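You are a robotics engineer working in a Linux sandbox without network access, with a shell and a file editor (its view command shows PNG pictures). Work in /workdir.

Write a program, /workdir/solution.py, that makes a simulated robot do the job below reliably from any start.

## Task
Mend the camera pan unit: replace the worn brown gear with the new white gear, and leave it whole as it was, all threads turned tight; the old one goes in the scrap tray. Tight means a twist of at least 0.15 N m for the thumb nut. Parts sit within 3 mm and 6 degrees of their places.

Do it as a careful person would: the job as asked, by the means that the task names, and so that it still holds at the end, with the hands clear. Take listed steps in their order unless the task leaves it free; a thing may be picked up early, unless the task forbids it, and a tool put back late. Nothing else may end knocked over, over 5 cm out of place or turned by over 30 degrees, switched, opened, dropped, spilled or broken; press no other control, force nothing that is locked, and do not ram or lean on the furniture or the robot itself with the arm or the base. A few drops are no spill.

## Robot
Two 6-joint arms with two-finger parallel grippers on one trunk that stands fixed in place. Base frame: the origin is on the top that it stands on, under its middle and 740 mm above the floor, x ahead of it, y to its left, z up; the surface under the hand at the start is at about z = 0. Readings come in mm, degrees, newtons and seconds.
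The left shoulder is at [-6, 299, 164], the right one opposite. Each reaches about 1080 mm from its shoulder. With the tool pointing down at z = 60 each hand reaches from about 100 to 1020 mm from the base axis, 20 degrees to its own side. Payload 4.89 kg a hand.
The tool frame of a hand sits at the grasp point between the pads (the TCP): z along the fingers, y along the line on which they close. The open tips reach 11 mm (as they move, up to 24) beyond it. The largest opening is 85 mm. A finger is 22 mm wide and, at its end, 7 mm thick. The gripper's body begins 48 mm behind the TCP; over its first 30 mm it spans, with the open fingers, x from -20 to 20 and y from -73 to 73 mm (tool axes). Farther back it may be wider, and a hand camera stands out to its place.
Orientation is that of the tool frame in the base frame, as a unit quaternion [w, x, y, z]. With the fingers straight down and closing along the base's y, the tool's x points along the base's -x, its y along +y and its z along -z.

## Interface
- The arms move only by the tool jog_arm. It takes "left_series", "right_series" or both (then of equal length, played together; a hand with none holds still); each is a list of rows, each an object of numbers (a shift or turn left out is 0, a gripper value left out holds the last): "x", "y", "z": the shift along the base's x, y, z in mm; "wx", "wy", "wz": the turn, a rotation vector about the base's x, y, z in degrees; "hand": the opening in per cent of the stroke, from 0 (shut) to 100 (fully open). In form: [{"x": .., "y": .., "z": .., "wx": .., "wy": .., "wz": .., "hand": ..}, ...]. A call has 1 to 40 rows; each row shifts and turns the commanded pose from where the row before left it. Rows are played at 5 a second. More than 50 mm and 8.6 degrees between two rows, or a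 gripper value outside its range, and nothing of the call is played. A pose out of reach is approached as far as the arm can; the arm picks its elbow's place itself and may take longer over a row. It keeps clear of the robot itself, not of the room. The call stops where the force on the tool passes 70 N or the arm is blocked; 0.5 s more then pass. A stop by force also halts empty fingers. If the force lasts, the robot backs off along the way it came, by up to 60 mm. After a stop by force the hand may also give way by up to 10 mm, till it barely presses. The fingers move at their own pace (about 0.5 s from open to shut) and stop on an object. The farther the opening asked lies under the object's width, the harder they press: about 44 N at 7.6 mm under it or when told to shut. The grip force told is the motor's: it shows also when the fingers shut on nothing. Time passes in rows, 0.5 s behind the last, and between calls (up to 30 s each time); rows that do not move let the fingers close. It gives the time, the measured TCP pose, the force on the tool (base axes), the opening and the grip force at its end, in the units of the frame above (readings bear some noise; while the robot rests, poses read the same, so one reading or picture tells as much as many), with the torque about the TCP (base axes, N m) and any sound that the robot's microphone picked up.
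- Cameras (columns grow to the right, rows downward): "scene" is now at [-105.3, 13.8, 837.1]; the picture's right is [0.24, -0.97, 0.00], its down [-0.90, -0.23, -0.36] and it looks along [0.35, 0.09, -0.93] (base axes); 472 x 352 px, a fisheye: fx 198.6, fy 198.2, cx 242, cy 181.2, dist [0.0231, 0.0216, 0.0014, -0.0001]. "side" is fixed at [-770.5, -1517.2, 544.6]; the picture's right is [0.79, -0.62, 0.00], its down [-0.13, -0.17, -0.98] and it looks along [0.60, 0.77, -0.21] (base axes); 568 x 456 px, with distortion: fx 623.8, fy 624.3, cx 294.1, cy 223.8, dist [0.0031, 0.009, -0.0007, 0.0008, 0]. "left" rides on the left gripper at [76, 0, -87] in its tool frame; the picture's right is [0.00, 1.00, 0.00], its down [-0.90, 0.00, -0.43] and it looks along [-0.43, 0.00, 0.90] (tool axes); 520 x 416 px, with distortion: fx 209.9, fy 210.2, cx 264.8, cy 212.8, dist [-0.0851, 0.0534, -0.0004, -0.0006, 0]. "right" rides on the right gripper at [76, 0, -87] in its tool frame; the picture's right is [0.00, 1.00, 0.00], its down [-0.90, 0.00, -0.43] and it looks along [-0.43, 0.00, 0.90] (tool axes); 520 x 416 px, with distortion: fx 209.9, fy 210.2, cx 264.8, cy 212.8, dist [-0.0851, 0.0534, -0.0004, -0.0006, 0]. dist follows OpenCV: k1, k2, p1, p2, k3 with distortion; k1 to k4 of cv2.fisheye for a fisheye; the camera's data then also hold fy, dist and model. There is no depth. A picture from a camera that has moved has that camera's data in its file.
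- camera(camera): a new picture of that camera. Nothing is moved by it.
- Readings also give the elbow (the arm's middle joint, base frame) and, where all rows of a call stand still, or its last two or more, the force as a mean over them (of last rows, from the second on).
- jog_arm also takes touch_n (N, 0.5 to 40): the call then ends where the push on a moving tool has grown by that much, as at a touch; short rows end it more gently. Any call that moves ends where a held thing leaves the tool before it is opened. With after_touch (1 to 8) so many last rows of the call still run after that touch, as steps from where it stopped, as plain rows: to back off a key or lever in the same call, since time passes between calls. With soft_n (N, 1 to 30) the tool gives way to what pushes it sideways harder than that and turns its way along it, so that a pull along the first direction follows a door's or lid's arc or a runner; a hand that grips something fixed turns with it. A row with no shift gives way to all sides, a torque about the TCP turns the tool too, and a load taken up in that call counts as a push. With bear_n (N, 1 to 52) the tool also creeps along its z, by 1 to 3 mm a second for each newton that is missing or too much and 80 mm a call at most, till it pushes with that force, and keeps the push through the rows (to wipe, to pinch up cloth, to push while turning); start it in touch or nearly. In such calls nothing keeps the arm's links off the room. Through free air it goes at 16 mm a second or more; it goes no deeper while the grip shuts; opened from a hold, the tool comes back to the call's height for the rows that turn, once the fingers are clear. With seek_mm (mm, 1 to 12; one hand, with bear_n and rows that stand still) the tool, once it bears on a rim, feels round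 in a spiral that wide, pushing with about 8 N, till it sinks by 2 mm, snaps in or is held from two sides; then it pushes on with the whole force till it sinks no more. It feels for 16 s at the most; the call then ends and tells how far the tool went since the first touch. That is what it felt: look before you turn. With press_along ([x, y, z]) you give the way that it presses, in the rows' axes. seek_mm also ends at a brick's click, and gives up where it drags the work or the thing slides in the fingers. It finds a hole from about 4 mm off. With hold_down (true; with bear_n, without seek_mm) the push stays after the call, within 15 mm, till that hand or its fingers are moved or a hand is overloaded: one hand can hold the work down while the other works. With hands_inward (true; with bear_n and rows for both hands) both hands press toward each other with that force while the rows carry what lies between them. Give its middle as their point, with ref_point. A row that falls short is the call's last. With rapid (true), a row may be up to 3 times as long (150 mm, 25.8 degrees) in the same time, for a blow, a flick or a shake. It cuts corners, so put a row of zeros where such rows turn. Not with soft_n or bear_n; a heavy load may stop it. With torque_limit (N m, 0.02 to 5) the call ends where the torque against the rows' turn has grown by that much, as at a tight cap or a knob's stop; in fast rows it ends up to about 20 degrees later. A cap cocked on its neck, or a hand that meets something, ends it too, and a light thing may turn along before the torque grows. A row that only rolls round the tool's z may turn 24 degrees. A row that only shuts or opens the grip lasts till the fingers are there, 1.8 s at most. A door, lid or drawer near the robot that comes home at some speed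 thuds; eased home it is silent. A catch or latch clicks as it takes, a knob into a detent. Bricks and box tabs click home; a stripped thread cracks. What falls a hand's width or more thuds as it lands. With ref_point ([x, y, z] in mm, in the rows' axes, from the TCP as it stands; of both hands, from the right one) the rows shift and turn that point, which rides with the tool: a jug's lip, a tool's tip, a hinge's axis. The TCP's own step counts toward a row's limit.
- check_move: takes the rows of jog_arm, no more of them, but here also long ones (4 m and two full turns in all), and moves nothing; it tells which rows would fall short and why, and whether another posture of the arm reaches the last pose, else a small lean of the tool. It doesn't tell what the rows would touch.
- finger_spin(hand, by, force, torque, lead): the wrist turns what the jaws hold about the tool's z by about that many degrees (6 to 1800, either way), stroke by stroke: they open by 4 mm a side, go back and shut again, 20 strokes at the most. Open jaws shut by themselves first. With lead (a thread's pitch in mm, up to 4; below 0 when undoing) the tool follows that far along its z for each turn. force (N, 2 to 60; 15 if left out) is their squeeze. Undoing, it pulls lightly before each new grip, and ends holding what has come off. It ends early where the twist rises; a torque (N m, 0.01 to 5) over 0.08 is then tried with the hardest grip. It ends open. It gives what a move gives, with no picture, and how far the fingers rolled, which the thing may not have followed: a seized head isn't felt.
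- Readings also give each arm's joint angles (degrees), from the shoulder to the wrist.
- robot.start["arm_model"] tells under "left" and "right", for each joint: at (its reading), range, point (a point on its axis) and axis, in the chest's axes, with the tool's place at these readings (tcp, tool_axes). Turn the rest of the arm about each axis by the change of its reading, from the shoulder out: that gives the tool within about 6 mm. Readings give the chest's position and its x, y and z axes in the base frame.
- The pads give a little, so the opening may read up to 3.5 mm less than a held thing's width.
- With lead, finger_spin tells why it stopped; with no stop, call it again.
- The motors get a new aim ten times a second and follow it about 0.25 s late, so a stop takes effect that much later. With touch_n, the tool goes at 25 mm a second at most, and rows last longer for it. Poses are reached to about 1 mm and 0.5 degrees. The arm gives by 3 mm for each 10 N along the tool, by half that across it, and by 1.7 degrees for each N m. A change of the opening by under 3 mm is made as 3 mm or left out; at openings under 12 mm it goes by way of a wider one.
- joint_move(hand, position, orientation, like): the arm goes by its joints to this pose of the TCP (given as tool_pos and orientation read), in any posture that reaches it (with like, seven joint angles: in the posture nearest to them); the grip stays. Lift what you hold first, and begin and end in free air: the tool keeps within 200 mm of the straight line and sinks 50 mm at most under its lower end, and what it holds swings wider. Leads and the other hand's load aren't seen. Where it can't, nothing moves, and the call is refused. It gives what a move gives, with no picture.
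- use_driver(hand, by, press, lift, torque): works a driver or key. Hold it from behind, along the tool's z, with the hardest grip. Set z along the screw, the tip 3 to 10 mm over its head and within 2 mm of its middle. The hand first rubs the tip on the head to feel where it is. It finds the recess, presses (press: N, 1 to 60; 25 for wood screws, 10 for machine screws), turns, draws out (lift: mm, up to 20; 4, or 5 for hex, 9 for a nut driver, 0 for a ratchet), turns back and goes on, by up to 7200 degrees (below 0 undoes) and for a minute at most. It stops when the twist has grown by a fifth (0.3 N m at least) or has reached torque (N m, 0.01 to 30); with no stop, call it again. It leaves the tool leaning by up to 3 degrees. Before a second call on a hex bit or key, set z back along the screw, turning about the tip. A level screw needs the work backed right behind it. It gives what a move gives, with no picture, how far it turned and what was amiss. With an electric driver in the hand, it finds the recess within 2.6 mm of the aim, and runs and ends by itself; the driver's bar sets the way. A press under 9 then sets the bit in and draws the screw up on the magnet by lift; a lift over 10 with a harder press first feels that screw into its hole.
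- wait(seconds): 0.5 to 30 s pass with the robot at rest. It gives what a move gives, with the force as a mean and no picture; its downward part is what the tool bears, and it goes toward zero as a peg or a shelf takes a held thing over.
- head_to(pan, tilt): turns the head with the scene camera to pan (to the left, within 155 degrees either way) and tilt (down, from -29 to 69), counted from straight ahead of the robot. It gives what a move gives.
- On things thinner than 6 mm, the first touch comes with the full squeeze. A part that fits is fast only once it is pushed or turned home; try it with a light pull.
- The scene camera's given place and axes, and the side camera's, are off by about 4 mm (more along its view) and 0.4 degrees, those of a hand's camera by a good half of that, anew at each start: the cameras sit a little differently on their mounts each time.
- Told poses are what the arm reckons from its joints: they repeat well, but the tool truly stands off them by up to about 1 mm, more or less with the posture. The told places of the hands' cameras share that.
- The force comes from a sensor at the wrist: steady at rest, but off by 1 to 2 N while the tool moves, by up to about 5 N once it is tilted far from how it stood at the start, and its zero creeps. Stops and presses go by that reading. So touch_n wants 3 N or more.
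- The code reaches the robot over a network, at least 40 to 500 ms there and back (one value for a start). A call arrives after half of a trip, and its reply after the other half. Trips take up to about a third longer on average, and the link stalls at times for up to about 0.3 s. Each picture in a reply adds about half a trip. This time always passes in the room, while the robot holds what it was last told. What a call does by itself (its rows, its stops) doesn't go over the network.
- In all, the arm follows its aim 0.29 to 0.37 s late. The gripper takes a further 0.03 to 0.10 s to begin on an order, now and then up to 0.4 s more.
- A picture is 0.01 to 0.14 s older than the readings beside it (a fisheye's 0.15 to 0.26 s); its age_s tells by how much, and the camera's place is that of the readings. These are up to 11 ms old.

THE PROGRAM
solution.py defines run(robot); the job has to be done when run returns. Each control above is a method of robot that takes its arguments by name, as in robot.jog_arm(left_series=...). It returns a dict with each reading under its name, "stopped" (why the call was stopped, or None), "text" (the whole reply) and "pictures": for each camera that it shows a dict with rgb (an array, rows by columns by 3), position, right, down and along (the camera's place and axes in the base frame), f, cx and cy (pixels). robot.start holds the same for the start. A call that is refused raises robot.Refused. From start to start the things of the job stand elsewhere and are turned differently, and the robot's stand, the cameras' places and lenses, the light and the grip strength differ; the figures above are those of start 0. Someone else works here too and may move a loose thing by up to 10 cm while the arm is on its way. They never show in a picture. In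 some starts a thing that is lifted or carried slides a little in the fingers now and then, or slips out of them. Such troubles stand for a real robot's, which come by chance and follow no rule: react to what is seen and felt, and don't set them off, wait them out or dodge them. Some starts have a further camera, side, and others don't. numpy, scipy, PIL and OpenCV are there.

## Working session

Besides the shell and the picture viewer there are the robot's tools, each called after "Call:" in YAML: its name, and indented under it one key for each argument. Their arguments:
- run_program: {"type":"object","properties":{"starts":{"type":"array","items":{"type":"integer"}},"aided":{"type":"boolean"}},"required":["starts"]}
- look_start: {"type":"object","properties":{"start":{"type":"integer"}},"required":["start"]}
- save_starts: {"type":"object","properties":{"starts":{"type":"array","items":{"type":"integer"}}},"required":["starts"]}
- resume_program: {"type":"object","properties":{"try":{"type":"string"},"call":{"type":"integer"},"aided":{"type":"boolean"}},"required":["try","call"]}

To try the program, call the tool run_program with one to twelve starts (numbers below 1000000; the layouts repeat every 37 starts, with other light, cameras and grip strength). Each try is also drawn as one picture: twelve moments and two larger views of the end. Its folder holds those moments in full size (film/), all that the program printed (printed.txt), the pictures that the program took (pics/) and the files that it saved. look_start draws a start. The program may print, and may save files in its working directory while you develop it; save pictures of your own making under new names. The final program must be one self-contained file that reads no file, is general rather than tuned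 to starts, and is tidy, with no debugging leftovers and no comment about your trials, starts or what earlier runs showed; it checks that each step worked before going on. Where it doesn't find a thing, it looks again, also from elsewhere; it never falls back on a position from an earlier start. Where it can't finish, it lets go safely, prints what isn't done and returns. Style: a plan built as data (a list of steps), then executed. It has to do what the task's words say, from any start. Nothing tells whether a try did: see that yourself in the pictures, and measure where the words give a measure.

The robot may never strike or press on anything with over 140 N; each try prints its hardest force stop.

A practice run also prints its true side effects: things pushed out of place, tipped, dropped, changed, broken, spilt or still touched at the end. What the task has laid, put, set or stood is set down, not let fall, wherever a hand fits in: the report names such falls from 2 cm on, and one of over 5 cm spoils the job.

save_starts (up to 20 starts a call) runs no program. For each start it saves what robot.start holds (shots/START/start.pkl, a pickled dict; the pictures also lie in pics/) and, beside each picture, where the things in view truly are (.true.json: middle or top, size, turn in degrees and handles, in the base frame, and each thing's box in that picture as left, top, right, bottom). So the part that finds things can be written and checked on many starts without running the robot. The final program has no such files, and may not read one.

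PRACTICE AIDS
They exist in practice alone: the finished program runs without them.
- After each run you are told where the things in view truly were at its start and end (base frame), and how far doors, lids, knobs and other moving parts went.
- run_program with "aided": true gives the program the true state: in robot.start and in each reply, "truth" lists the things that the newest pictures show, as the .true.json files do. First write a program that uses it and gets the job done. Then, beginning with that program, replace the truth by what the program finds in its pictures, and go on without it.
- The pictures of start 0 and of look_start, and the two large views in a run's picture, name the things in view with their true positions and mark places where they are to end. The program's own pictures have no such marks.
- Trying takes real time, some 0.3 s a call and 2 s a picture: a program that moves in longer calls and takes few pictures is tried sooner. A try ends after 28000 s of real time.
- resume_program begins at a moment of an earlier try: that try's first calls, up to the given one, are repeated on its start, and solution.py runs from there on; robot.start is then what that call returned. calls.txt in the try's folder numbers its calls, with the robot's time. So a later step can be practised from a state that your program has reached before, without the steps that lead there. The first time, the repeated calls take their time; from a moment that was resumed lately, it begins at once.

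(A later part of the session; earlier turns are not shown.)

```bash
cd /workdir && sed -n 800,1200p solution.py
```

```text
        return seen if score > (0.6 if radius >= 30 else 0.8 if isinstance(thing, Part) else 0.7) else None

    def glimpse(self, view, part, pose, radius, tried=()):
        """Where a picture shows a patch that may be a part, however it lies: on the ground or on the housing."""
        size, level = part.footprint.width, max(part.middle[2], 8.0)
        chart = Chart(pose.xy, radius + size / 2 + part.footprint.reach, size / 12)
        core, around, yaws = Disc(0.8 * size), Disc(1.5 * size + 4, band=6), [0.0]
        if part is PLATE:
            core, around, yaws = Box(180, 36), Box(204, 52, band=10), range(0, 180, 5)
        pattern = [(part.colours, level, core, 1.0), (part.colours, level, around, -1.0)]
        floors = {0.0: self.chart.value(self.ground, chart.points) > 0}
        if part not in NUTS:
            floors[HOUSING_TOP] = UNIT.footprint.distance(self.poses[UNIT].local(chart.points)) < 5
        seen, score = max((chart.match([view], pattern, yaws, z, floor & chart.within(radius, pose, tried)
                                       & self.vacant(chart.points, part, z)) for z, floor in floors.items()),
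                          key=lambda match: match[1])
        return seen if score > 0.4 else None


# ----------------------------------------------------------------------------------------- hands

TRAVEL = 185.0      # height of the TCP at which hand and load pass over the unit
FINGERS = 24.5      # how far the fingertips reach beyond the TCP
GREATEST_LEAN = 68.0


@dataclass(frozen=True)
class Hold:
    """How a part sits in the fingers."""
    part: Part
    turn: float             # yaw of the hand against the part
    depth: float            # how far the part's foot is below the TCP
    width: float            # what the fingers read when they hold it
    opening: float          # the opening with which they come and go
    tilt: float = 0.0       # of a tumbled part
    spin: float = 0.0
    shift: float = 0.0      # how far the TCP is off the part's middle, along the pads
    proper: bool = True     # or else good only for getting the part out of a tight spot

    @classmethod
    def upright(cls, part, turn, depth):
        return cls(part, turn, depth, part.width, part.opening)

    @classmethod
    def ways(cls, part, pose, depth):
        """All the ways to hold a part that lies about loose."""
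        if pose.tilt:
            size, tilt = part.footprint.width, pose.tilt
            if part.period:
                turns = range(0, 360, 90 if tilt == 180 else 180)
            else:
                turns = range(0, 360, 10) if tilt == 180 else (180, 168, 192, 0, 12, -12)
            across = cls(part, 0.0, depth, size, size + 16, tilt, pose.spin)
            holds = [replace(across, turn=turn, proper=tilt == 180 or turn > 90) for turn in turns]
            if tilt < 180 and part.height < size and part is not PLATE:
                holds += [replace(across, turn=turn, width=part.height, proper=False) for turn in (90, -90)]
        else:
            holds = [cls.upright(part, turn, depth) for turn in (part.turns if part.period else range(0, 360, 10))]
            if part is STUDY_CAMERA:
                holds += [replace(cls.upright(part, turn, depth), proper=False) for turn in (0, 180)]
        shifts = (-75.0, -35.0, 35.0, 75.0) if part is PLATE else (-7.0, 7.0)
        return holds + [replace(hold, shift=shift, proper=False) for hold in holds for shift in shifts]

    @property
    def lean(self):
        """The lean of the hand that brings the part back towards its foot."""
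        return min(self.tilt, GREATEST_LEAN) * self.proper

    @property
    def play(self):
        """How far the part may have slid down without leaving the fingers."""
        return self.part.height + FINGERS - self.depth


class Hand(Arm):
    """An arm with its camera and with what it holds, which keeps clear of the things on the bench."""

    def __init__(self, robot, side, bench):
        super().__init__(robot, side)
        self.bench = bench
        self.mount, self.calibrated, self.sighted = np.zeros(7), False, True
        self.hold = None
        self.turns_on_unit, self.snags = {}, []
        self.view = None

    # Keeping clear

    def discs(self, points, yaws, opening, hold=None, lean=0.0):
        """Hand, load and (the last two) wrist at these poses, as upright discs: x, y, radius, height of the bottom."""
        balls = [(0, 0, 72, 24), (0, 0, 122, 44), (0, 0, 185, 55), (-78, 0, 90, 30)]
        for side in (-1, 1):
            balls += [(x, side * (opening / 2 + 3.5), 6 - FINGERS, 6) for x in (-6, 6)]
            balls += [(0, side * (opening / 2 + 16), 28, 16), (0, side * (opening / 4 + 36), 52, 16)]
            balls += [(0, side * 52, 72, 20)]
        if hold:
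            balls += [(*turned([u, v], -hold.turn) - [hold.shift, 0], r - hold.depth, r)
                      for u, v, r in hold.part.footprint.discs]
        balls = np.array(balls + [(0, 0, 245, 50)], float)
        leaning = balls[:, :3] @ stance(0.0, lean).T
        centres = points[..., None, :] + at_height(turned(leaning[:, :2], np.asarray(yaws)[..., None]), leaning[:, 2])
        wrist = centres[..., -1, :]
        across = at_height(along(self.heading(wrist) + 90), 0.0)
        joint = wrist + 100 * unit(np.cross(wrist - points, across))
        centres = np.concatenate([centres, np.stack([joint, joint + self.sign * 127 * across], -2)], -2)
        radii = np.r_[balls[:, 3], 50, 55] + 0 * centres[..., 2]
        return np.stack([centres[..., 0], centres[..., 1], radii, centres[..., 2] - radii], -1)

    def choose(self, points, yaws, costs, room, roomy=20.0, lean=0.0):
        """The index of the cheapest of these poses that has room and is within reach."""
        usable = (room > 0) & self.spans(points) & (np.abs(self.twist(points, yaws)) < self.TWIST_LIMIT)
        if lean:
            usable &= self.spans(points[:, :2] + 245 * np.sin(np.radians(lean)) * along(yaws), 60.0)
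        order = np.argsort(costs + 10 * np.maximum(roomy - room, 0), kind="stable")
        for i in order[usable[order]][:16]:
            if self.reaches(points[i], yaws[i], lean, TRAVEL):
                return i
        raise OutOfReach(f"the {self.side} hand has no room or reach")

    def swing(self, points, yaws):
        """How far the wrist has to turn to get to these poses."""
        return np.abs(self.twist(points, yaws) - self.twist(self.aim, self.yaw))

    def rise(self):
        if self.pos[2] < TRAVEL - 20 and not self.lift_to(TRAVEL, step=30):
            self.check_load()
            raise Trouble("the hand was stopped as it rose")
        if self.lean > 5:
            self.move(self.aim, self.yaw)

    def travel(self, point, yaw, opening=None, lean=0.0):
        """Go up, across and down to a pose, by a detour if need be. A load is kept over bare ground if it can be."""
        self.rise()
        start, end = self.aim, at_height(point, max(point[2], TRAVEL))
        twists = self.twist(start, self.yaw), self.twist(end, yaw)
        housing = self.bench.poses[UNIT]
        spots = [*itertools.product(range(140, 381, 60), range(-300, 301, 100), (TRAVEL, 330)),
                 *housing.place(list(itertools.product((-150, -80, 0, 80, 150), (-90, 0, 90), [TRAVEL])))]
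        vias = np.vstack([[*(start + end) / 2, np.mean(twists)], places(spots, twists)])
        paths = np.concatenate([np.linspace([*start, twists[0]], vias, 12, axis=1),
                                np.linspace(vias, [*end, twists[1]], 12, axis=1)], 1)
        points = paths[..., :3]
        room = self.bench.room(self.discs(points, self.heading(points) + paths[..., 3], self.width, self.hold))
        exposed = np.maximum(1 - self.bench.gap(points) / 40, 0) * bool(self.hold)
        lengths = np.linalg.norm(np.gradient(points, axis=1), axis=-1)
        costs = (lengths * (1 + 3 * exposed) + 20 * np.maximum(12 - room, 0) + 1000 * ~self.spans(points)).sum(1)
        via = vias[costs.argmin()]
        stops = [(via[:3], self.heading(via[:3]) + via[3], opening)] if costs.argmin() else []
        stops += [(end, yaw, opening)] if point[2] < TRAVEL - 15 else []
        stops += [(end, yaw, opening, lean)] if lean else []
        for stop in stops + [(point, yaw, opening, lean)]:
            if not self.move(*stop):
                self.check_load()
                raise OutOfReach(f"the {self.side} hand did not get where it was sent")
        self.check_load()

    @property
    def gate(self):
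        """The pose through which the hand comes to its work and leaves it."""
        return np.array([300.0, 100.0 * self.sign, 480.0]), -50.0 * self.sign

    def retire(self):
        self.travel(*self.gate)
        self.rest()

    # Looking

    def picture(self):
        self.view = HandView(self.robot.camera(camera=self.side)["pictures"][self.side], self.pos, self.mount)
        return self.view

    def look(self, thing, pose, height, shun=None, aside=0.0):
        """Take a picture with a clear view of a thing: across it if it is long, and not from the side `shun`."""
        turns, offsets = (grid.ravel() for grid in np.meshgrid(np.arange(0.0, 360, 30), [76.0, 30.0, -20.0, 120.0]))
        yaws = pose.yaw + turns
        points = at_height(pose.xy + offsets[:, None] * along(yaws) + aside * along(yaws + 90), height)
        costs = 2 * np.abs(76 - offsets) + 300 * (offsets > 76) + 0.1 * self.swing(points, yaws)
        if thing in (UNIT, PLATE):
            costs += 300 * (turns % 180 != 90)
        if isinstance(thing, Part):
            eyes = points + at_height(-76 * along(yaws), 87.0)
            sight = np.linspace(at_height(pose.xy, pose.z + thing.height), eyes, 24, axis=1)
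            costs += 600 * (self.bench.room(np.insert(sight, 2, 4.0, axis=-1), [thing]) < 0)
        if shun is not None:
            costs += 500 * (np.abs(wrap(yaws - shun)) < 100)
        i = self.choose(points, yaws, costs, self.bench.room(self.discs(points, yaws, self.width)) - 2, 10.0)
        self.travel(points[i], yaws[i])
        return self.picture()

    def find(self, thing):
        """Measure where a thing is; search for it if it is not where it was."""
        for guess in self.sightings(thing):
            with contextlib.suppress(OutOfReach):
                pose = self.measure(thing, guess)
                if pose:
                    self.bench.poses[thing] = pose
                    self.bench.strays.discard(thing)
                    return pose
        raise OutOfReach(f"the {thing.name} is not to be found")

    def sightings(self, thing):
        """Where a thing may be: where it was, then wherever views from higher up and farther off suggest."""
        bench, last, tried = self.bench, self.bench.poses[thing], []
        yield last
        bench.strays.add(thing)
        if thing in NUTS:
            yield replace(bench.poses[UNIT], z=HOUSING_TOP)
        spot_it = bench.glimpse if isinstance(thing, Part) else bench.recognise
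        spots = sorted(itertools.product((110, 310), range(-500, 501, 200)), key=lambda xy: np.hypot(*(xy - last.xy)))
        for spot in [last.xy, last.xy, *spots[:8]]:
            stand = Pose(*spot, last.yaw)
            with contextlib.suppress(OutOfReach):
                view = self.look(thing, stand, 280.0, shun=self.yaw)
                for _ in range(3):
                    seen = spot_it(view, thing, stand, 280, tried)
                    if seen is None:
                        break
                    tried.append(seen)
                    yield seen

    def measure(self, thing, guess):
        """Take a close look at a thing; None if it is not there. A stray part may lie in any way."""
        bench = self.bench
        if thing in NUTS and guess.z > 30:
            return self.search_unit(thing)
        height = 135.0 if isinstance(thing, Part) and guess.z < 30 else TRAVEL - 10
        view = self.look(thing, guess, height)
        stray = isinstance(thing, Part) and thing in bench.strays
        if stray:
            near = bench.glimpse(view, thing, guess, 40)
            if near is None:
                return None
            near = replace(near, z=near.z or self.floor_under(view, thing, near))
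            views = [view] + [self.look(thing, near, height, self.yaw, aside=80.0) for _ in range(2)]
            guess = fit_body(views, thing, near, lambda xy: bench.vacant(xy, thing, near.z), bench.poses[thing])
            if guess is None or guess.tilt or near.z > 30:
                return guess
            view = self.look(thing, guess, height)
        seen = bench.recognise(view, thing, guess, 30 if stray else 20)
        if seen is None or thing.outline is None:
            return seen
        if isinstance(thing, Part) and guess.z < 10:
            seen = replace(seen, z=self.floor_under(view, thing, seen))
        measured, share = fit_outline(view, thing, seen)
        if stray and thing is PLATE and share < 0.7:
            return replace(guess, tilt=1.0)
        return measured if share > (0.45 if stray or thing is UNIT else 0.7) else None

    def search_unit(self, nut):
        """Where a loose nut stands on the plate or the housing, grey on grey: it is told by its bore."""
        housing = self.bench.poses[UNIT]
        views = [self.look(UNIT, housing, TRAVEL - 10, self.yaw, aside) for aside in (50.0, 50.0, -50.0, -50.0)]
        chart = Chart(housing.xy, 115, 0.7)
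        for area, z in (PLATE.footprint, PLATE.seat + PLATE.height), (UNIT.footprint, HOUSING_TOP):
            allowed = area.covers(housing.local(chart.points)) & (self.bench.gap(chart.points, 9.0, z + 1, [nut]) > 0)
            seen, score = chart.match(views, NUT_BORE, [0.0], z, allowed)
            if score > 0.7:
                return seen
        return None

    def floor_under(self, view, part, pose):
        """The height of what a part stands on; if that is a tray, the tray is placed afresh as well."""
        around = replace(part.footprint, band=14)
        for thing, colour in ((SPARES_TRAY, "blue"), (SCRAP_TRAY, "red")):
            if colour_share(view, colour, around, 0.0, pose) > 0.5:
                self.bench.poses[thing] = self.bench.recognise(view, thing, self.bench.poses[thing], 170) or pose
                return TRAY_FLOOR
        return 0.0

    def calibrate(self):
        """Work out how the camera sits on the hand from pictures of the housing taken from all sides."""
        pose = self.bench.poses[UNIT]
        views = []
        for shun in (None, self.yaw, None):
            views.append(self.look(UNIT, pose, 290.0, shun))
            seen = self.bench.recognise(views[-1], UNIT, pose, 170)
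            if seen:
                break
        else:
            raise Trouble("the pan unit is not to be found")
        self.bench.poses[UNIT] = pose = fit_outline(views[-1], UNIT, seen, 6.0)[0]
        views = views[-1:]
        stands = [(90, -40), (90, 40), (-90, -40), (-90, 40), (0, -26), (180, 26)]
        stands = [(pose.place([u, 0, TRAVEL - 10]) + at_height(76 * along(pose.yaw + turn), 0), pose.yaw + turn)
                  for turn, u in stands]
        for point, yaw in sorted(stands, key=lambda stand: self.twist(*stand)):
            room = self.bench.room(self.discs(point[None], [yaw], self.width))
            try:
                self.choose(point[None], np.array([yaw]), 0.0, room - 8)
            except OutOfReach:
                continue
            self.travel(point, yaw)
            views.append(self.picture())
        if len(views) < 3:
            raise OutOfReach(f"the {self.side} hand cannot look at the unit from enough sides")
        self.mount, self.bench.poses[UNIT] = fit_mount(views, UNIT, pose)
        self.calibrated = True

    # Handling

    def check_load(self):
        """Notice a part that has left the fingers; it will be looked for below the hand."""
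        hold = self.hold
        if hold and self.width < hold.width - 4:
            self.hold = None
            self.bench.lose(hold.part, Pose(*self.pos[:2], self.yaw - hold.turn))
            raise Trouble(f"the {hold.part.name} slipped out of the fingers")

    def plate_shift(self):
        """How far ahead of the TCP the middle of the held plate is, measured on its end under the camera."""
        view, centred = self.picture(), Pose(*self.pos[:2], self.yaw, self.pos[2] - self.hold.depth)
        end = replace(PLATE, outline=PLATE.outline[PLATE.outline[:, 3] < -0.5])
        beyond = misfit(view, *find_edges(view, end, centred, 9.0), centred)
        return -np.median(beyond) if len(beyond) > 3 else 0.0

    def feel_down(self, z, step=2.0):
        """Go down to a height, or until the hand or its load touches something; tells whether it did."""
        return not self.lift_to(z, step=step, touch_n=3.5)

    def feel_top(self, part):
        """Touch a part on the unit with shut fingers; tells whether it is all the way down."""
        top = part.seat + part.height + FINGERS
        self.lift_to(top + part.pin - part.seat + 6)
        self.set_opening(0.0)
        home = self.feel_down(top - 4, step=1.5) and abs(self.pos[2] - top) < 2.0
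        self.rise()
        return home

    def choose_hold(self, part, pose, on_pin):
        """How to take a part, turned if possible as the hand will have to be later: the hold and its TCP."""
        depth = part.grip if on_pin or 10 < pose.z < 30 else max(part.grip, FINGERS - 2.5)
        middle = pose.place([0, 0, depth])
        if pose.tilt:
            depth = FINGERS + 1
            middle = at_height(pose.place(part.middle), pose.place(part.body)[..., 2].min() + depth)
        holds = Hold.ways(part, pose, depth)
        if on_pin:
            holds = [Hold.upright(part, turn, depth) for turn in part.turns]
        turns, shifts, proper = np.array([(hold.turn, hold.shift, hold.proper) for hold in holds], float).T
        yaws = pose.yaw + turns
        points = middle + at_height(shifts[:, None] * along(yaws), 0.0)
        costs = 0.1 * self.swing(points, yaws) + 200 * (1 - proper) + 5 * np.abs(shifts)
        if pose.tilt or part.fit != "thread":
            costs += 0.3 * np.abs(wrap(2 * turns))
        if not pose.tilt and part.fit != "thread":
            costs += 0.3 * np.abs(wrap(turns - self.turns_on_unit.get(part, turns)))
        for point, yaw in self.snags * (not on_pin):
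            costs += 300 * (np.linalg.norm(points - point, axis=1) < 5) * (np.abs(wrap(2 * (yaws - yaw))) < 50)
        ignore = [part, UNIT, *self.bench.seated] if on_pin else [part]
        room = self.bench.room(self.discs(points, yaws, holds[0].opening), ignore)
        i = self.choose(points, yaws, costs + 30 * np.maximum(3 - room, 0), room + 4)
        return holds[i], points[i]

    def straddle(self, part, pose, on_pin):
        """Feel down with the open fingers on both sides of a part; gives the hold that they are ready for."""
        hold, point = self.choose_hold(part, pose, on_pin)
        yaw = pose.yaw + hold.turn
        self.travel(at_height(point, TRAVEL), yaw, hold.opening)
        self.move(point, yaw, step=4.5, within=1.2, touch_n=5.0)
        if self.pos[2] > point[2] + (5.0 if pose.tilt or pose.z > 30 and not on_pin else 2.0):
            self.snags.append((point, yaw))
            raise Trouble(f"the fingers met something on their way down to the {part.name}")
        if on_pin:
            self.turns_on_unit[part] = hold.turn
        return hold

    def shove(self, part, pose):
        """Push a part that leaves the fingers no room towards open ground, with the shut fingertips."""
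        body, middle = pose.place(part.body).reshape(-1, 3), pose.place(part.middle)[:2]
        yaws = pose.yaw + np.arange(0.0, 360, 180 if part is PLATE else 20)
        ways, yaws = np.tile(along(yaws), (2, 1)), np.r_[yaws - 90, yaws + 90]
        behind = ((middle - body[:, :2]) @ ways.T).max(0)[:, None] + 12
        starts = at_height(middle - behind * ways, body[:, 2].min() + FINGERS + 1)
        ends = starts + at_height((part.footprint.reach + 15) * ways, 0.0)
        fronts = ends[:, :2] + (2 * behind - 12) * ways
        room = self.bench.room(self.discs(np.linspace(starts, ends, 8), yaws, 0.0), [part]).min(0)
        openness = np.minimum(self.bench.gap(fronts, ignore=[part]), self.bench.chart.value(self.bench.bare, fronts))
        i = self.choose(starts, yaws, -5 * openness, np.where(self.spans(ends), room + 2, -1.0), 6.0)
        self.travel(at_height(starts[i], TRAVEL), yaws[i], 0.0)
        if self.move(starts[i], yaws[i], step=4.5, touch_n=5.0):
            self.move(ends[i], yaws[i], step=4.0, touch_n=6.0)
            self.bench.poses[part] = replace(pose, **dict(zip("xy", pose.xy + (self.pos - starts[i])[:2])))
        self.rise()

    def grip(self, hold):
        self.set_opening(0.0)
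        if abs(self.width - hold.width) > 2.5:
            raise Trouble(f"the fingers did not close on the {hold.part.name}")
        self.hold = hold

    def let_go(self):
        self.set_opening(self.hold.opening)
        self.hold = None


# --------------------------------------------------------------------------------------- the job

TIGHTENING_TORQUE = 0.25
THREAD_PITCH = 1.0
TRESTLE_SPAN = 0.7      # how far apart the nuts stand under the waiting plate, as a share of how far the studs do
```

```bash
cd /workdir && sed -n 1200,1569p solution.py
```

```text
class Job:
    """The steps of the plan. Each goes on from the state that it finds, so it can be tried again."""

    def __init__(self, robot):
        self.robot, self.bench = robot, Bench()
        self.hands = [Hand(robot, side, self.bench) for side in ("left", "right")]
        self.hand = None
        self.balks = collections.Counter()
        self.parked = set()
        self.trestle = None
        self.views = []

    # Steps

    def survey(self):
        """Fold the arms away and find the things on the bench; each new attempt adds other views."""
        pan, twist = [(0, 0), (25, 50), (-25, -50)][len(self.views) // 3 % 3]
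        for hand in sorted(self.hands, key=lambda hand: hand.radius(hand.pos)):
            if hand.pos[2] < 500:
                hand.move(at_height(hand.pos, 520.0), hand.yaw, hand.STROKE)
            hand.rest(twist)
        self.robot.head_to(pan=pan, tilt=69)
        self.views += [View(self.robot.camera(camera=name)["pictures"][name]) for name in ("scene", "left", "right")]
        if not any(view.usable for view in self.views[-2:]):
            raise Trouble("both hand cameras are dark")
        self.bench.survey([view for view in self.views if view.usable])
        for hand, view in zip(self.hands, self.views[-2:]):
            hand.sighted = view.usable
            hand.elbow_room = hand.sign * self.bench.middle + MAT_LENGTH / 2 + 15

    def find_room_for(self, plate):
        """Choose where the plate is to wait. It will lie across the nuts, so that the fingers get well round it."""
        self.engage(plate, [])
        options, costs = self.mat_places(plate)
        way = np.linspace(options[:, :2], self.bench.poses[UNIT].xy, 6)
        costs += 2 * np.maximum(80 - self.bench.gap(way, ignore=[UNIT, *self.bench.seated]).min(0), 0)
        for nut in NUTS:
            feet = options + np.pad(TRESTLE_SPAN * nut.u * along(options[:, 3]), ((0, 0), (0, 2)))
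            room = np.max([self.room_at(Hold.upright(nut, turn, nut.grip), feet)[2] for turn in range(0, 360, 90)], 0)
            costs += 1000 * ((room < 5) | ~self.hand.spans(feet, 15.0))
        self.trestle = self.best_place(Hold.upright(plate, 0.0, FINGERS), options, costs, on_mat=True)

    def take_off(self, part):
        """Take a part off the unit and set it down nearby."""
        if part not in self.parked:
            self.engage(part, [self.bench.seat(other) for other in self.bench.seated])
            self.take(part)
            self.park()

    def scrap(self, part):
        """Take a part off the unit and stand it in the scrap tray."""
        self.engage(part, [self.bench.poses[SCRAP_TRAY]])
        tray = self.find(SCRAP_TRAY)
        self.take(part)
        spots = tray.place(at_height(list(itertools.product(range(-40, 41, 20), range(-30, 31, 15))), TRAY_FLOOR))
        options = places(spots, range(0, 360, 30))
        self.set_down(self.best_place(self.hand.hold, options, np.linalg.norm(options[:, :2] - tray.xy, axis=1)))
        pose = self.find(part)
        if pose.tilt or pose.z < 1 or Box(100, 80).distance(self.bench.poses[SCRAP_TRAY].local(pose.xy)) > 0:
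            raise Trouble(f"the {part.name} is not in the scrap tray")

    def put_on(self, part):
        """Fetch a part, fit it on its pin and see that it is there."""
        self.engage(part, [self.bench.seat(part)])
        if part not in self.bench.seated:
            self.find(UNIT)
            self.take(part)
            self.fit(part)
        self.find(UNIT)
        colours, z, area, _ = part.pattern[0]
        if colour_share(self.looker.view, colours, area, z, self.bench.seat(part)) < 0.4:
            self.bench.lose(part, replace(self.bench.seat(part), z=0.0))
            raise Trouble(f"the {part.name} is not to be seen on its pin")

    def tighten(self, nut):
        """Run a nut down its stud until it is tight, and feel that it has come all the way down."""
        self.put_on(nut)
        hand, loose = self.hand, replace(self.bench.seat(nut), z=nut.rest + 1)
        hold = hand.straddle(nut, loose, on_pin=True)
        try:
            hand.grip(hold)
        except Trouble:
            self.bench.lose(nut, replace(loose, z=0.0))
            raise
        hand.let_go()
        for _ in range(6):
            hand.spin(by=1800, lead=THREAD_PITCH, torque=TIGHTENING_TORQUE, force=15)
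            if hand.stopped:
                break
        if "torque asked for" not in (hand.stopped or ""):
            raise Trouble(f"the {nut.name} did not come tight")
        if not hand.feel_top(nut):
            raise Trouble(f"the {nut.name} is not all the way down")

    def withdraw(self):
        """Take the working hand away. A load that it could find no place for is lowered where it is."""
        hand = self.hand
        if hand:
            if hand.hold:
                hand.feel_down(0.0, step=4.0)
                hand.let_go()
            hand.retire()
            self.hand = None

    # What the steps are made of

    def use(self, hand):
        if hand is not self.hand:
            self.withdraw()
            self.hand = hand
            hand.move(*hand.gate)
        return hand

    def engage(self, part, goals):
        """Put the hand to work that is best placed to take a part and to get to the goals."""
        def merit(hand):
            trays = sum(hand.spans(self.bench.poses[thing].xy) for thing in (SPARES_TRAY, SCRAP_TRAY))
            return (hand.spans(self.bench.place_of(part).xy), -self.balks[hand, part],
                    all(hand.spans(goal.xy) for goal in goals), hand.sighted, part in hand.turns_on_unit,
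                    hand is self.hand, trays, hand.radius(self.bench.poses[UNIT].xy))

        return self.use(max(self.hands, key=merit))

    @property
    def looker(self):
        return max(self.hands, key=lambda hand: (hand.sighted, hand is self.hand))

    def find(self, thing):
        """Measure a thing with the working hand's camera, or with the other hand's if that one is dark."""
        worker, looker = self.hand, self.use(self.looker)
        if not looker.calibrated:
            looker.calibrate()
        pose = looker.find(thing)
        self.use(worker)
        return pose

    def take(self, part):
        """Take a part off its pin or up from the bench. One that lies badly is first stood on open mat."""
        bench = self.bench
        if part in bench.seated | bench.fallen_on_pin:
            self.find(UNIT)
            bench.fallen_on_pin.discard(part)
            return self.pick(part, replace(bench.seat(part), z=part.seat if part in bench.seated else part.rest), True)
        for _ in range(5):
            pose = self.find(part)
            try:
                self.pick(part, pose, False)
            except OutOfReach:
                if self.balks[self.hand, part]:
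                    self.hand.shove(part, pose)
                raise
            hold = self.hand.hold
            if hold.proper and not hold.tilt and pose.z < 30:
                return
            options, costs = self.mat_places(part)
            costs -= 10 * np.minimum(bench.gap(options, 110.0, 70.0), 0)
            self.set_down(self.best_place(hold, options, costs, on_mat=True))
            self.parked.discard(part)
        raise Trouble(f"the {part.name} will not stand on its foot")

    def pick(self, part, pose, on_pin):
        hand, bench = self.hand, self.bench
        bench.strays.add(part)
        hold = hand.straddle(part, pose, on_pin)
        if on_pin and part.fit == "thread":
            for _ in range(6):
                hand.spin(by=-1800, lead=-THREAD_PITCH, torque=0.6, force=20)
                if hand.stopped:
                    break
            if "come off" not in (hand.stopped or ""):
                raise Trouble(f"the {part.name} did not come off its stud")
        hand.grip(hold)
        for group in (bench.seated, bench.strays, self.parked):
            group.discard(part)
        bench.poses.pop(part, None)
        if pose.z > 30:
            hand.lift_to(part.pin + hold.depth + 3, step=4.0)
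        hand.check_load()
        hand.rise()

    def mat_places(self, part):
        """Places on bare mat, and what speaks against each.

        Best is a hand's width from the unit and within reach of both arms; the more so if this hand has
        failed to get the part to its goal, so that the other can take over.
        """
        spots = at_height(Chart((260, 0), 440, 20).points.reshape(-1, 2), 0.0)
        spots = spots[(np.abs(spots[:, 0] - 250) < 180) & (self.bench.chart.value(self.bench.bare, spots) > 25)]
        options = places(spots[self.hand.spans(spots, 15.0)], range(0, 360, 30))
        offsets = self.bench.poses[UNIT].local(options)
        costs = np.linalg.norm(offsets, axis=1) + 3 * np.maximum(90 - UNIT.footprint.distance(offsets), 0)
        for hand in self.hands:
            costs += np.clip(320 - hand.radius(options), 0, 100)
            costs += (100 + 400 * self.balks[self.hand, part]) * ~hand.spans(options, 10.0)
        return options, costs

    def room_at(self, hold, options, on_mat=False, ignore=()):
        """Poses of the hand that set a part down at these places (x, y, z, yaw), and the room that they have."""
        hand, bench = self.hand, self.bench
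        yaws = options[:, 3] + hold.turn
        points = options[:, :3] + at_height(hold.shift * along(yaws), hold.depth)
        discs = hand.discs(points, yaws, hold.opening, hold, hold.lean)
        room = np.minimum(bench.room(discs, ignore), discs[:, -1, 3] - 70) - 5
        if on_mat:
            clear = np.where(discs[..., 2] < 40, 20.0, 90.0)
            gaps = np.maximum(bench.chart.value(bench.bare, discs) - discs[..., 2], discs[..., 3] - clear)
            room = np.minimum(room, gaps.min(-1))
        return points, yaws, room

    def best_place(self, hold, options, costs=0.0, **surroundings):
        points, yaws, room = self.room_at(hold, options, **surroundings)
        costs = costs + 0.2 * self.hand.swing(points, yaws)
        x, y, z, yaw = options[self.hand.choose(points, yaws, costs, room, 25.0, hold.lean)]
        return Pose(x, y, yaw, z)

    def park(self):
        """Set the held part down: nuts and plate as their trestle, anything else on a free spot of the mat."""
        hold, trestle = self.hand.hold, self.trestle
        feet = {nut: trestle.place([TRESTLE_SPAN * nut.u, 0, 0]) for nut in NUTS} if trestle else {}
        standing = [nut for nut in feet if nut in self.parked
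                    and np.linalg.norm(self.bench.poses[nut].xy - feet[nut][:2]) < 6]
        place = None
        with contextlib.suppress(OutOfReach):
            if hold.part in feet and not hold.tilt:
                place = self.best_place(hold, places([feet[hold.part]], range(0, 360, 30)))
            elif hold.part is PLATE and len(standing) == 2:
                top = trestle.place([0, 0, MOTOR_NUT.height])
                place = self.best_place(hold, places([top], [trestle.yaw, trestle.yaw + 180]), ignore=NUTS)
        self.set_down(place or self.best_place(hold, *self.mat_places(hold.part), on_mat=True))

    def set_down(self, place):
        """Lower the held part until it, or the fingertips, touch the ground, and let go."""
        hand, bench, hold = self.hand, self.bench, self.hand.hold
        height, yaw = max(place.z + hold.depth, FINGERS - 2), place.yaw + hold.turn
        hand.travel(at_height(place.xy + hold.shift * along(yaw), height + hold.play + 8), yaw, lean=hold.lean)
        touched = hand.feel_down(height - 14)
        hand.check_load()
        if not touched or hand.pos[2] > height + hold.play:
            bench.bare[np.linalg.norm(bench.chart.points - place.xy, axis=-1) < 50] = 0.0
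            if hold.part in (PLATE, *NUTS):
                self.trestle = None
            raise Trouble(f"the {hold.part.name} did not meet the ground where it should")
        bench.poses[hold.part] = Pose(*(hand.pos[:2] - hold.shift * along(yaw)), hand.yaw - hold.turn, place.z,
                                      hold.tilt - hold.lean, hold.spin)
        (bench.strays if hold.tilt else self.parked).add(hold.part)
        hand.let_go()
        hand.rise()

    def fit(self, part):
        """Slide the held part down its pin; snap it home if it is a push fit."""
        hand, bench, hold = self.hand, self.bench, self.hand.hold
        seat = bench.seat(part)
        turns = np.array([hold.turn] if part.period else part.turns, float)
        points, yaws = np.tile(seat.place([0, 0, hold.depth]), (len(turns), 1)), seat.yaw + turns
        costs = 0.1 * hand.swing(points, yaws) + (part.fit != "thread") * np.abs(wrap(turns - hold.turn))
        i = hand.choose(points, yaws, costs, bench.room(hand.discs(points, yaws, part.opening), [UNIT, *bench.seated]))
        on_tip, resting, seated = (height + hold.depth for height in (part.pin, part.rest, part.seat))
        hand.travel(at_height(seat.xy, on_tip + hold.play + 6), yaws[i])
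        shift = hand.plate_shift() if part is PLATE and hand.sighted else 0.0
        hand.move(at_height(seat.xy - shift * along(yaws[i]), on_tip + hold.play + 2), yaws[i], within=0.8)
        for force in (4, 4, 5, 6, 7, 8):
            touched = hand.feel_down(seated - 6, step=1.0 if part is PLATE else 1.5)
            hand.check_load()
            if hand.pos[2] < resting + 2:
                break
            if part is PLATE or hand.pos[2] < on_tip - 4:
                if not part.period:
                    hand.wiggle(force)
                hand.press(force, rows=10, soft_n=1)
            else:
                hand.press(5, seek_mm=4)
        hand.check_load()
        home = touched and hand.pos[2] < resting + 2
        if home and part.fit == "snap":
            hand.press(20, rows=12)
            if "snap" not in hand.text and hand.pos[2] > seated + 2:
                hand.press(22, seek_mm=3)
            hand.check_load()
            home = "snap" in hand.text or hand.pos[2] < seated + 2
        if touched and (home or hand.pos[2] < on_tip - 4):
            hand.let_go()
            if part is PLATE:
                home = hand.feel_top(part)
            if home:
                bench.seated.add(part)
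            else:
                bench.lose(part, replace(seat, z=0.0))
        if not home:
            raise Trouble(f"the {part.name} does not go down its pin")
        hand.rise()

    def recover(self):
        """After a mishap: get the hand free and up, with any load set down."""
        hand = self.hand
        if hand is None:
            return
        if hand.hold:
            hand.lift_to(max(hand.pos[2], TRAVEL), step=5.0)
            hand.check_load()
            self.bench.strays.add(hand.hold.part)
            hand.hold = replace(hand.hold, proper=hand.hold.proper and not hand.hold.tilt)
            self.park()
        else:
            if hand.width < 50:
                hand.set_opening(hand.width + 14)
            hand.rise()


PLAN = [
    (Job.survey,),
    (Job.take_off, STUDY_CAMERA),
    (Job.find_room_for, PLATE),
    (Job.take_off, OUTPUT_NUT),
    (Job.take_off, MOTOR_NUT),
    (Job.take_off, PLATE),
    (Job.take_off, SPACER),
    (Job.take_off, BRASS_GEAR),
    (Job.take_off, BLUE_GEAR),
    (Job.scrap, WORN_GEAR),
    (Job.put_on, NEW_GEAR),
    (Job.put_on, BLUE_GEAR),
    (Job.put_on, BRASS_GEAR),
    (Job.put_on, SPACER),
    (Job.put_on, PLATE),
    (Job.put_on, MOTOR_NUT),
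    (Job.tighten, MOTOR_NUT),
    (Job.put_on, OUTPUT_NUT),
    (Job.tighten, OUTPUT_NUT),
    (Job.put_on, STUDY_CAMERA),
    (Job.withdraw,),
]
ATTEMPTS = 10


def describe(step):
    action, *things = step
    return " ".join([action.__name__.replace("_", " "), *(f"the {thing.name}" for thing in things)])


def attempt(job, action, *things):
    """Run an action; tells whether it worked, and prints why if it did not."""
    try:
        action(job, *things)
        return True
    except (Trouble, job.robot.Refused) as trouble:
        print(f"{describe((action, *things))}: {trouble}")
        if isinstance(trouble, OutOfReach):
            job.balks.update((job.hand, thing) for thing in things)
        return False


def carry_out(job, step):
    """Try a step until it works, getting clear of each mishap in between; tells whether it did."""
    for _ in range(ATTEMPTS):
        if attempt(job, *step):
            return True
        if not any(attempt(job, Job.recover) for _ in range(ATTEMPTS)):
            break
    return False


def run(robot):
    job = Job(robot)
    for number, step in enumerate(PLAN):
        if not carry_out(job, step):
            attempt(job, Job.withdraw)
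            print("Not done:", "; ".join(map(describe, PLAN[number:-1])))
            return
    print("The worn gear is in the scrap tray, and the unit is whole again with the new gear in it.")
```

```bash
cd /workdir && grep -n "" runs/052_start261/calls.txt | sed -n 285,405p | cut -c1-170
```

```text
285:285 832.6 s jog_arm
286:286 834.0 s jog_arm
287:287 835.2 s jog_arm
288:288 835.5 s camera
289:289 836.0 s check_move
290:290 837.3 s jog_arm
291:291 838.8 s jog_arm
292:292 846.1 s jog_arm
293:293 847.4 s jog_arm
294:294 849.2 s jog_arm
295:295 849.4 s check_move
296:296 851.0 s jog_arm
297:297 854.4 s jog_arm
298:298 855.5 s jog_arm
299:299 856.6 s jog_arm
300:300 861.6 s jog_arm
301:301 869.9 s jog_arm
302:302 871.3 s jog_arm
303:303 874.5 s jog_arm
304:304 877.4 s jog_arm
305:305 878.6 s jog_arm
306:306 881.8 s jog_arm
307:307 884.7 s jog_arm
308:308 886.2 s jog_arm
309:309 889.4 s jog_arm
310:310 892.3 s jog_arm
311:311 893.6 s jog_arm
312:312 896.8 s jog_arm
313:313 899.7 s jog_arm
314:314 901.1 s jog_arm
315:315 904.4 s jog_arm
316:316 907.2 s jog_arm
317:317 909.4 s jog_arm
318:318 910.6 s jog_arm
319:319 912.1 s jog_arm
320:320 912.3 s check_move
321:321 915.3 s jog_arm
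322:322 916.4 s jog_arm
323:323 916.6 s camera
324:324 917.0 s check_move
325:325 918.2 s jog_arm
326:326 918.5 s camera
327:327 918.9 s check_move
328:328 922.5 s jog_arm
329:329 927.0 s jog_arm
330:330 928.4 s jog_arm
331:331 930.5 s jog_arm
332:332 931.7 s jog_arm
333:333 932.0 s check_move
334:334 933.2 s jog_arm
335:335 934.2 s jog_arm
336:336 935.3 s jog_arm
337:337 943.4 s jog_arm
338:338 944.6 s jog_arm
339:339 946.1 s jog_arm
340:340 946.3 s check_move
341:341 950.0 s jog_arm
342:342 950.2 s camera
343:343 950.8 s check_move
344:344 951.9 s jog_arm
345:345 952.2 s camera
346:346 952.6 s check_move
347:347 955.8 s jog_arm
348:348 957.0 s jog_arm
349:349 957.3 s camera
350:350 957.7 s check_move
351:351 959.0 s jog_arm
352:352 962.5 s jog_arm
353:353 970.6 s jog_arm
354:354 971.8 s jog_arm
355:355 973.9 s jog_arm
356:356 974.2 s check_move
357:357 978.0 s jog_arm
358:358 979.2 s jog_arm
359:359 980.3 s jog_arm
360:360 984.7 s jog_arm
361:361 986.0 s jog_arm
362:362 987.7 s jog_arm
363:363 987.9 s check_move
364:364 991.5 s jog_arm
365:365 991.7 s camera
366:366 992.1 s check_move
367:367 993.2 s jog_arm
368:368 993.5 s camera
369:369 994.0 s check_move
370:370 995.8 s jog_arm
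371:371 997.0 s jog_arm
372:372 997.3 s camera
373:373 997.7 s check_move
374:374 998.9 s jog_arm
375:375 1002.5 s jog_arm
376:376 1010.3 s jog_arm
377:377 1012.2 s jog_arm
378:378 1014.3 s jog_arm
379:379 1014.6 s check_move
380:380 1016.4 s jog_arm
381:381 1017.6 s jog_arm
382:382 1018.7 s jog_arm
383:383 1018.9 s camera
384:384 1020.0 s jog_arm
385:385 1028.9 s jog_arm
386:386 1033.7 s jog_arm
387:387 1035.0 s jog_arm
388:388 1036.2 s jog_arm
389:389 1037.7 s jog_arm
390:390 1044.4 s jog_arm
391:391 1045.9 s jog_arm
392:392 1046.2 s check_move
393:393 1049.8 s jog_arm
394:394 1050.0 s camera
395:395 1050.5 s check_move
396:396 1051.7 s jog_arm
397:397 1052.0 s camera
398:398 1052.4 s check_move
399:399 1054.0 s jog_arm
400:400 1055.3 s jog_arm
401:401 1055.5 s camera
402:402 1056.0 s check_move
403:403 1057.2 s jog_arm
404:404 1059.7 s jog_arm
405:405 1067.6 s jog_arm
```

```bash
cd /workdir && cat t60.py; ls runs/052_start261/pics | tr '\n' ' '; echo; ls runs/052_start270/pics | tr '\n' ' '
```

```text
# pictures of a final-build run by call number
from ov import *
import json,sys,re
def fpics(d):
    fs=glob.glob(d+'/pics/*.png'); return sorted(fs,key=lambda f:int(os.path.basename(f).split('_')[0]))
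def fview(f):
    p=json.load(open(f[:-3]+'json')); p['rgb']=cv2.imread(f)[...,::-1].copy()
    if 'scene' in f: return View(p)
    ax=np.array([p['right'],p['down'],p['along']])
    tool=np.array(p['position'])-ax.T@HandView.SEAT_AXES@HandView.SEAT
    return HandView(p,tool,np.zeros(7))
if __name__=='__main__':
    d=sys.argv[1]; lo,hi=int(sys.argv[2]),int(sys.argv[3]); ims=[]
    for f in fpics(d):
        n=int(os.path.basename(f).split('_')[0])
        if lo<=n<=hi:
            v=fview(f); print(n,getattr(v,'tool_pos',v.position).round(0))
            i=cv2.imread(f)[:300,60:460].astype(np.float32); i=np.clip(255*(i/np.percentile(i,99))**0.7,0,255).astype(np.uint8)
            cv2.putText(i,str(n),(4,14),0,0.5,(0,255,255),1); ims.append(i)
    grid(ims[:16],4)
000_left.json 000_left.png 000_right.json 000_right.png 000_scene.json 000_scene.png 000_side.json 000_side.png 008_scene.json 008_scene.png 009_left.json 009_left.png 010_right.json 010_right.png 015_left.json 015_left.png 019_left.json 019_left.png 024_left.json 024_left.png 027_left.json 027_left.png 031_left.json 031_left.png 034_left.json 034_left.png 057_left.json 057_left.png 081_left.json 081_left.png 103_left.json 103_left.png 122_left.json 122_left.png 139_left.json 139_left.png 156_left.json 156_left.png 173_left.json 173_left.png 176_left.json 176_left.png 195_left.json 195_left.png 202_right.json 202_right.png 205_right.json 205_right.png 209_right.json 209_right.png 212_right.json 212_right.png 215_right.json 215_right.png 218_right.json 218_right.png 221_right.json 221_right.png 224_right.json 224_right.png 229_right.json 229_right.png 250_right.json 250_right.png 257_left.json 257_left.png 261_left.json 261_left.png 282_left.json 282_left.png 285_left.json 285_left.png 289_left.json 289_left.png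 298_left.json 298_left.png 302_left.json 302_left.png 308_left.json 308_left.png 313_left.json 313_left.png 318_left.json 318_left.png 355_left.json 355_left.png 358_left.json 358_left.png 374_left.json 374_left.png 377_left.json 377_left.png 381_left.json 381_left.png 398_left.json 398_left.png 401_left.json 401_left.png 405_left.json 405_left.png 416_left.json 416_left.png 428_left.json 428_left.png 431_left.json 431_left.png 435_left.json 435_left.png 453_left.json 453_left.png 456_left.json 456_left.png 473_left.json 473_left.png 477_left.json 477_left.png 494_left.json 494_left.png 497_left.json 497_left.png 514_left.json 514_left.png 518_left.json 518_left.png 537_left.json 537_left.png 
000_left.json 000_left.png 000_right.json 000_right.png 000_scene.json 000_scene.png 000_side.json 000_side.png 008_scene.json 008_scene.png 009_left.json 009_left.png 010_right.json 010_right.png 015_right.json 015_right.png 019_right.json 019_right.png 024_right.json 024_right.png 027_right.json 027_right.png 031_right.json 031_right.png 034_right.json 034_right.png 038_right.json 038_right.png 041_right.json 041_right.png 063_right.json 063_right.png 087_right.json 087_right.png 109_right.json 109_right.png 127_right.json 127_right.png 144_right.json 144_right.png 162_right.json 162_right.png 180_right.json 180_right.png 183_right.json 183_right.png 201_right.json 201_right.png 205_right.json 205_right.png 210_right.json 210_right.png 220_right.json 220_right.png 224_right.json 224_right.png 229_right.json 229_right.png 235_right.json 235_right.png 240_right.json 240_right.png 261_right.json 261_right.png 264_right.json 264_right.png 268_right.json 268_right.png 286_right.json 286_right.png 289_right.json 289_right.png 293_right.json 293_right.png 311_right.json 311_right.png 314_right.json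 314_right.png 318_right.json 318_right.png 336_right.json 336_right.png 339_right.json 339_right.png 343_right.json 343_right.png 356_right.json 356_right.png 367_right.json 367_right.png 370_right.json 370_right.png 374_right.json 374_right.png 392_right.json 392_right.png 395_right.json 395_right.png 412_right.json 412_right.png 416_right.json 416_right.png 434_right.json 434_right.png 437_right.json 437_right.png 453_right.json 453_right.png 457_right.json 457_right.png 475_right.json 475_right.png 
```

```bash
cd /workdir && python3 t60.py runs/052_start261 282 401 && cp v/a.png v/c.png && python3 t60.py runs/052_start270 183 264
```

```text
282 [ 220.00 -133.00  174.00]
285 [ 220.00 -133.00  174.00]
289 [ 300.00 -107.00  135.00]
298 [ 220.00 -132.00  174.00]
302 [ 301.00 -106.00  134.00]
308 [ 170.00 -140.00  135.00]
313 [323.00  20.00 134.00]
318 [321.00 -61.00 135.00]
355 [ 220.00 -132.00  174.00]
358 [ 220.00 -132.00  174.00]
374 [ 220.00 -133.00  174.00]
377 [ 220.00 -133.00  174.00]
381 [ 281.00 -177.00  134.00]
398 [ 220.00 -133.00  174.00]
401 [ 220.00 -133.00  174.00]
183 [314.00  47.00 175.00]
201 [ 321.00 -128.00  136.00]
205 [313.00  47.00 176.00]
210 [365.00 272.00 136.00]
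220 [315.00  47.00 175.00]
224 [362.00 273.00 136.00]
229 [203.00 295.00 135.00]
235 [387.00 349.00 136.00]
240 [389.00 271.00 135.00]
261 [314.00  47.00 175.00]
264 [314.00  47.00 175.00]
```

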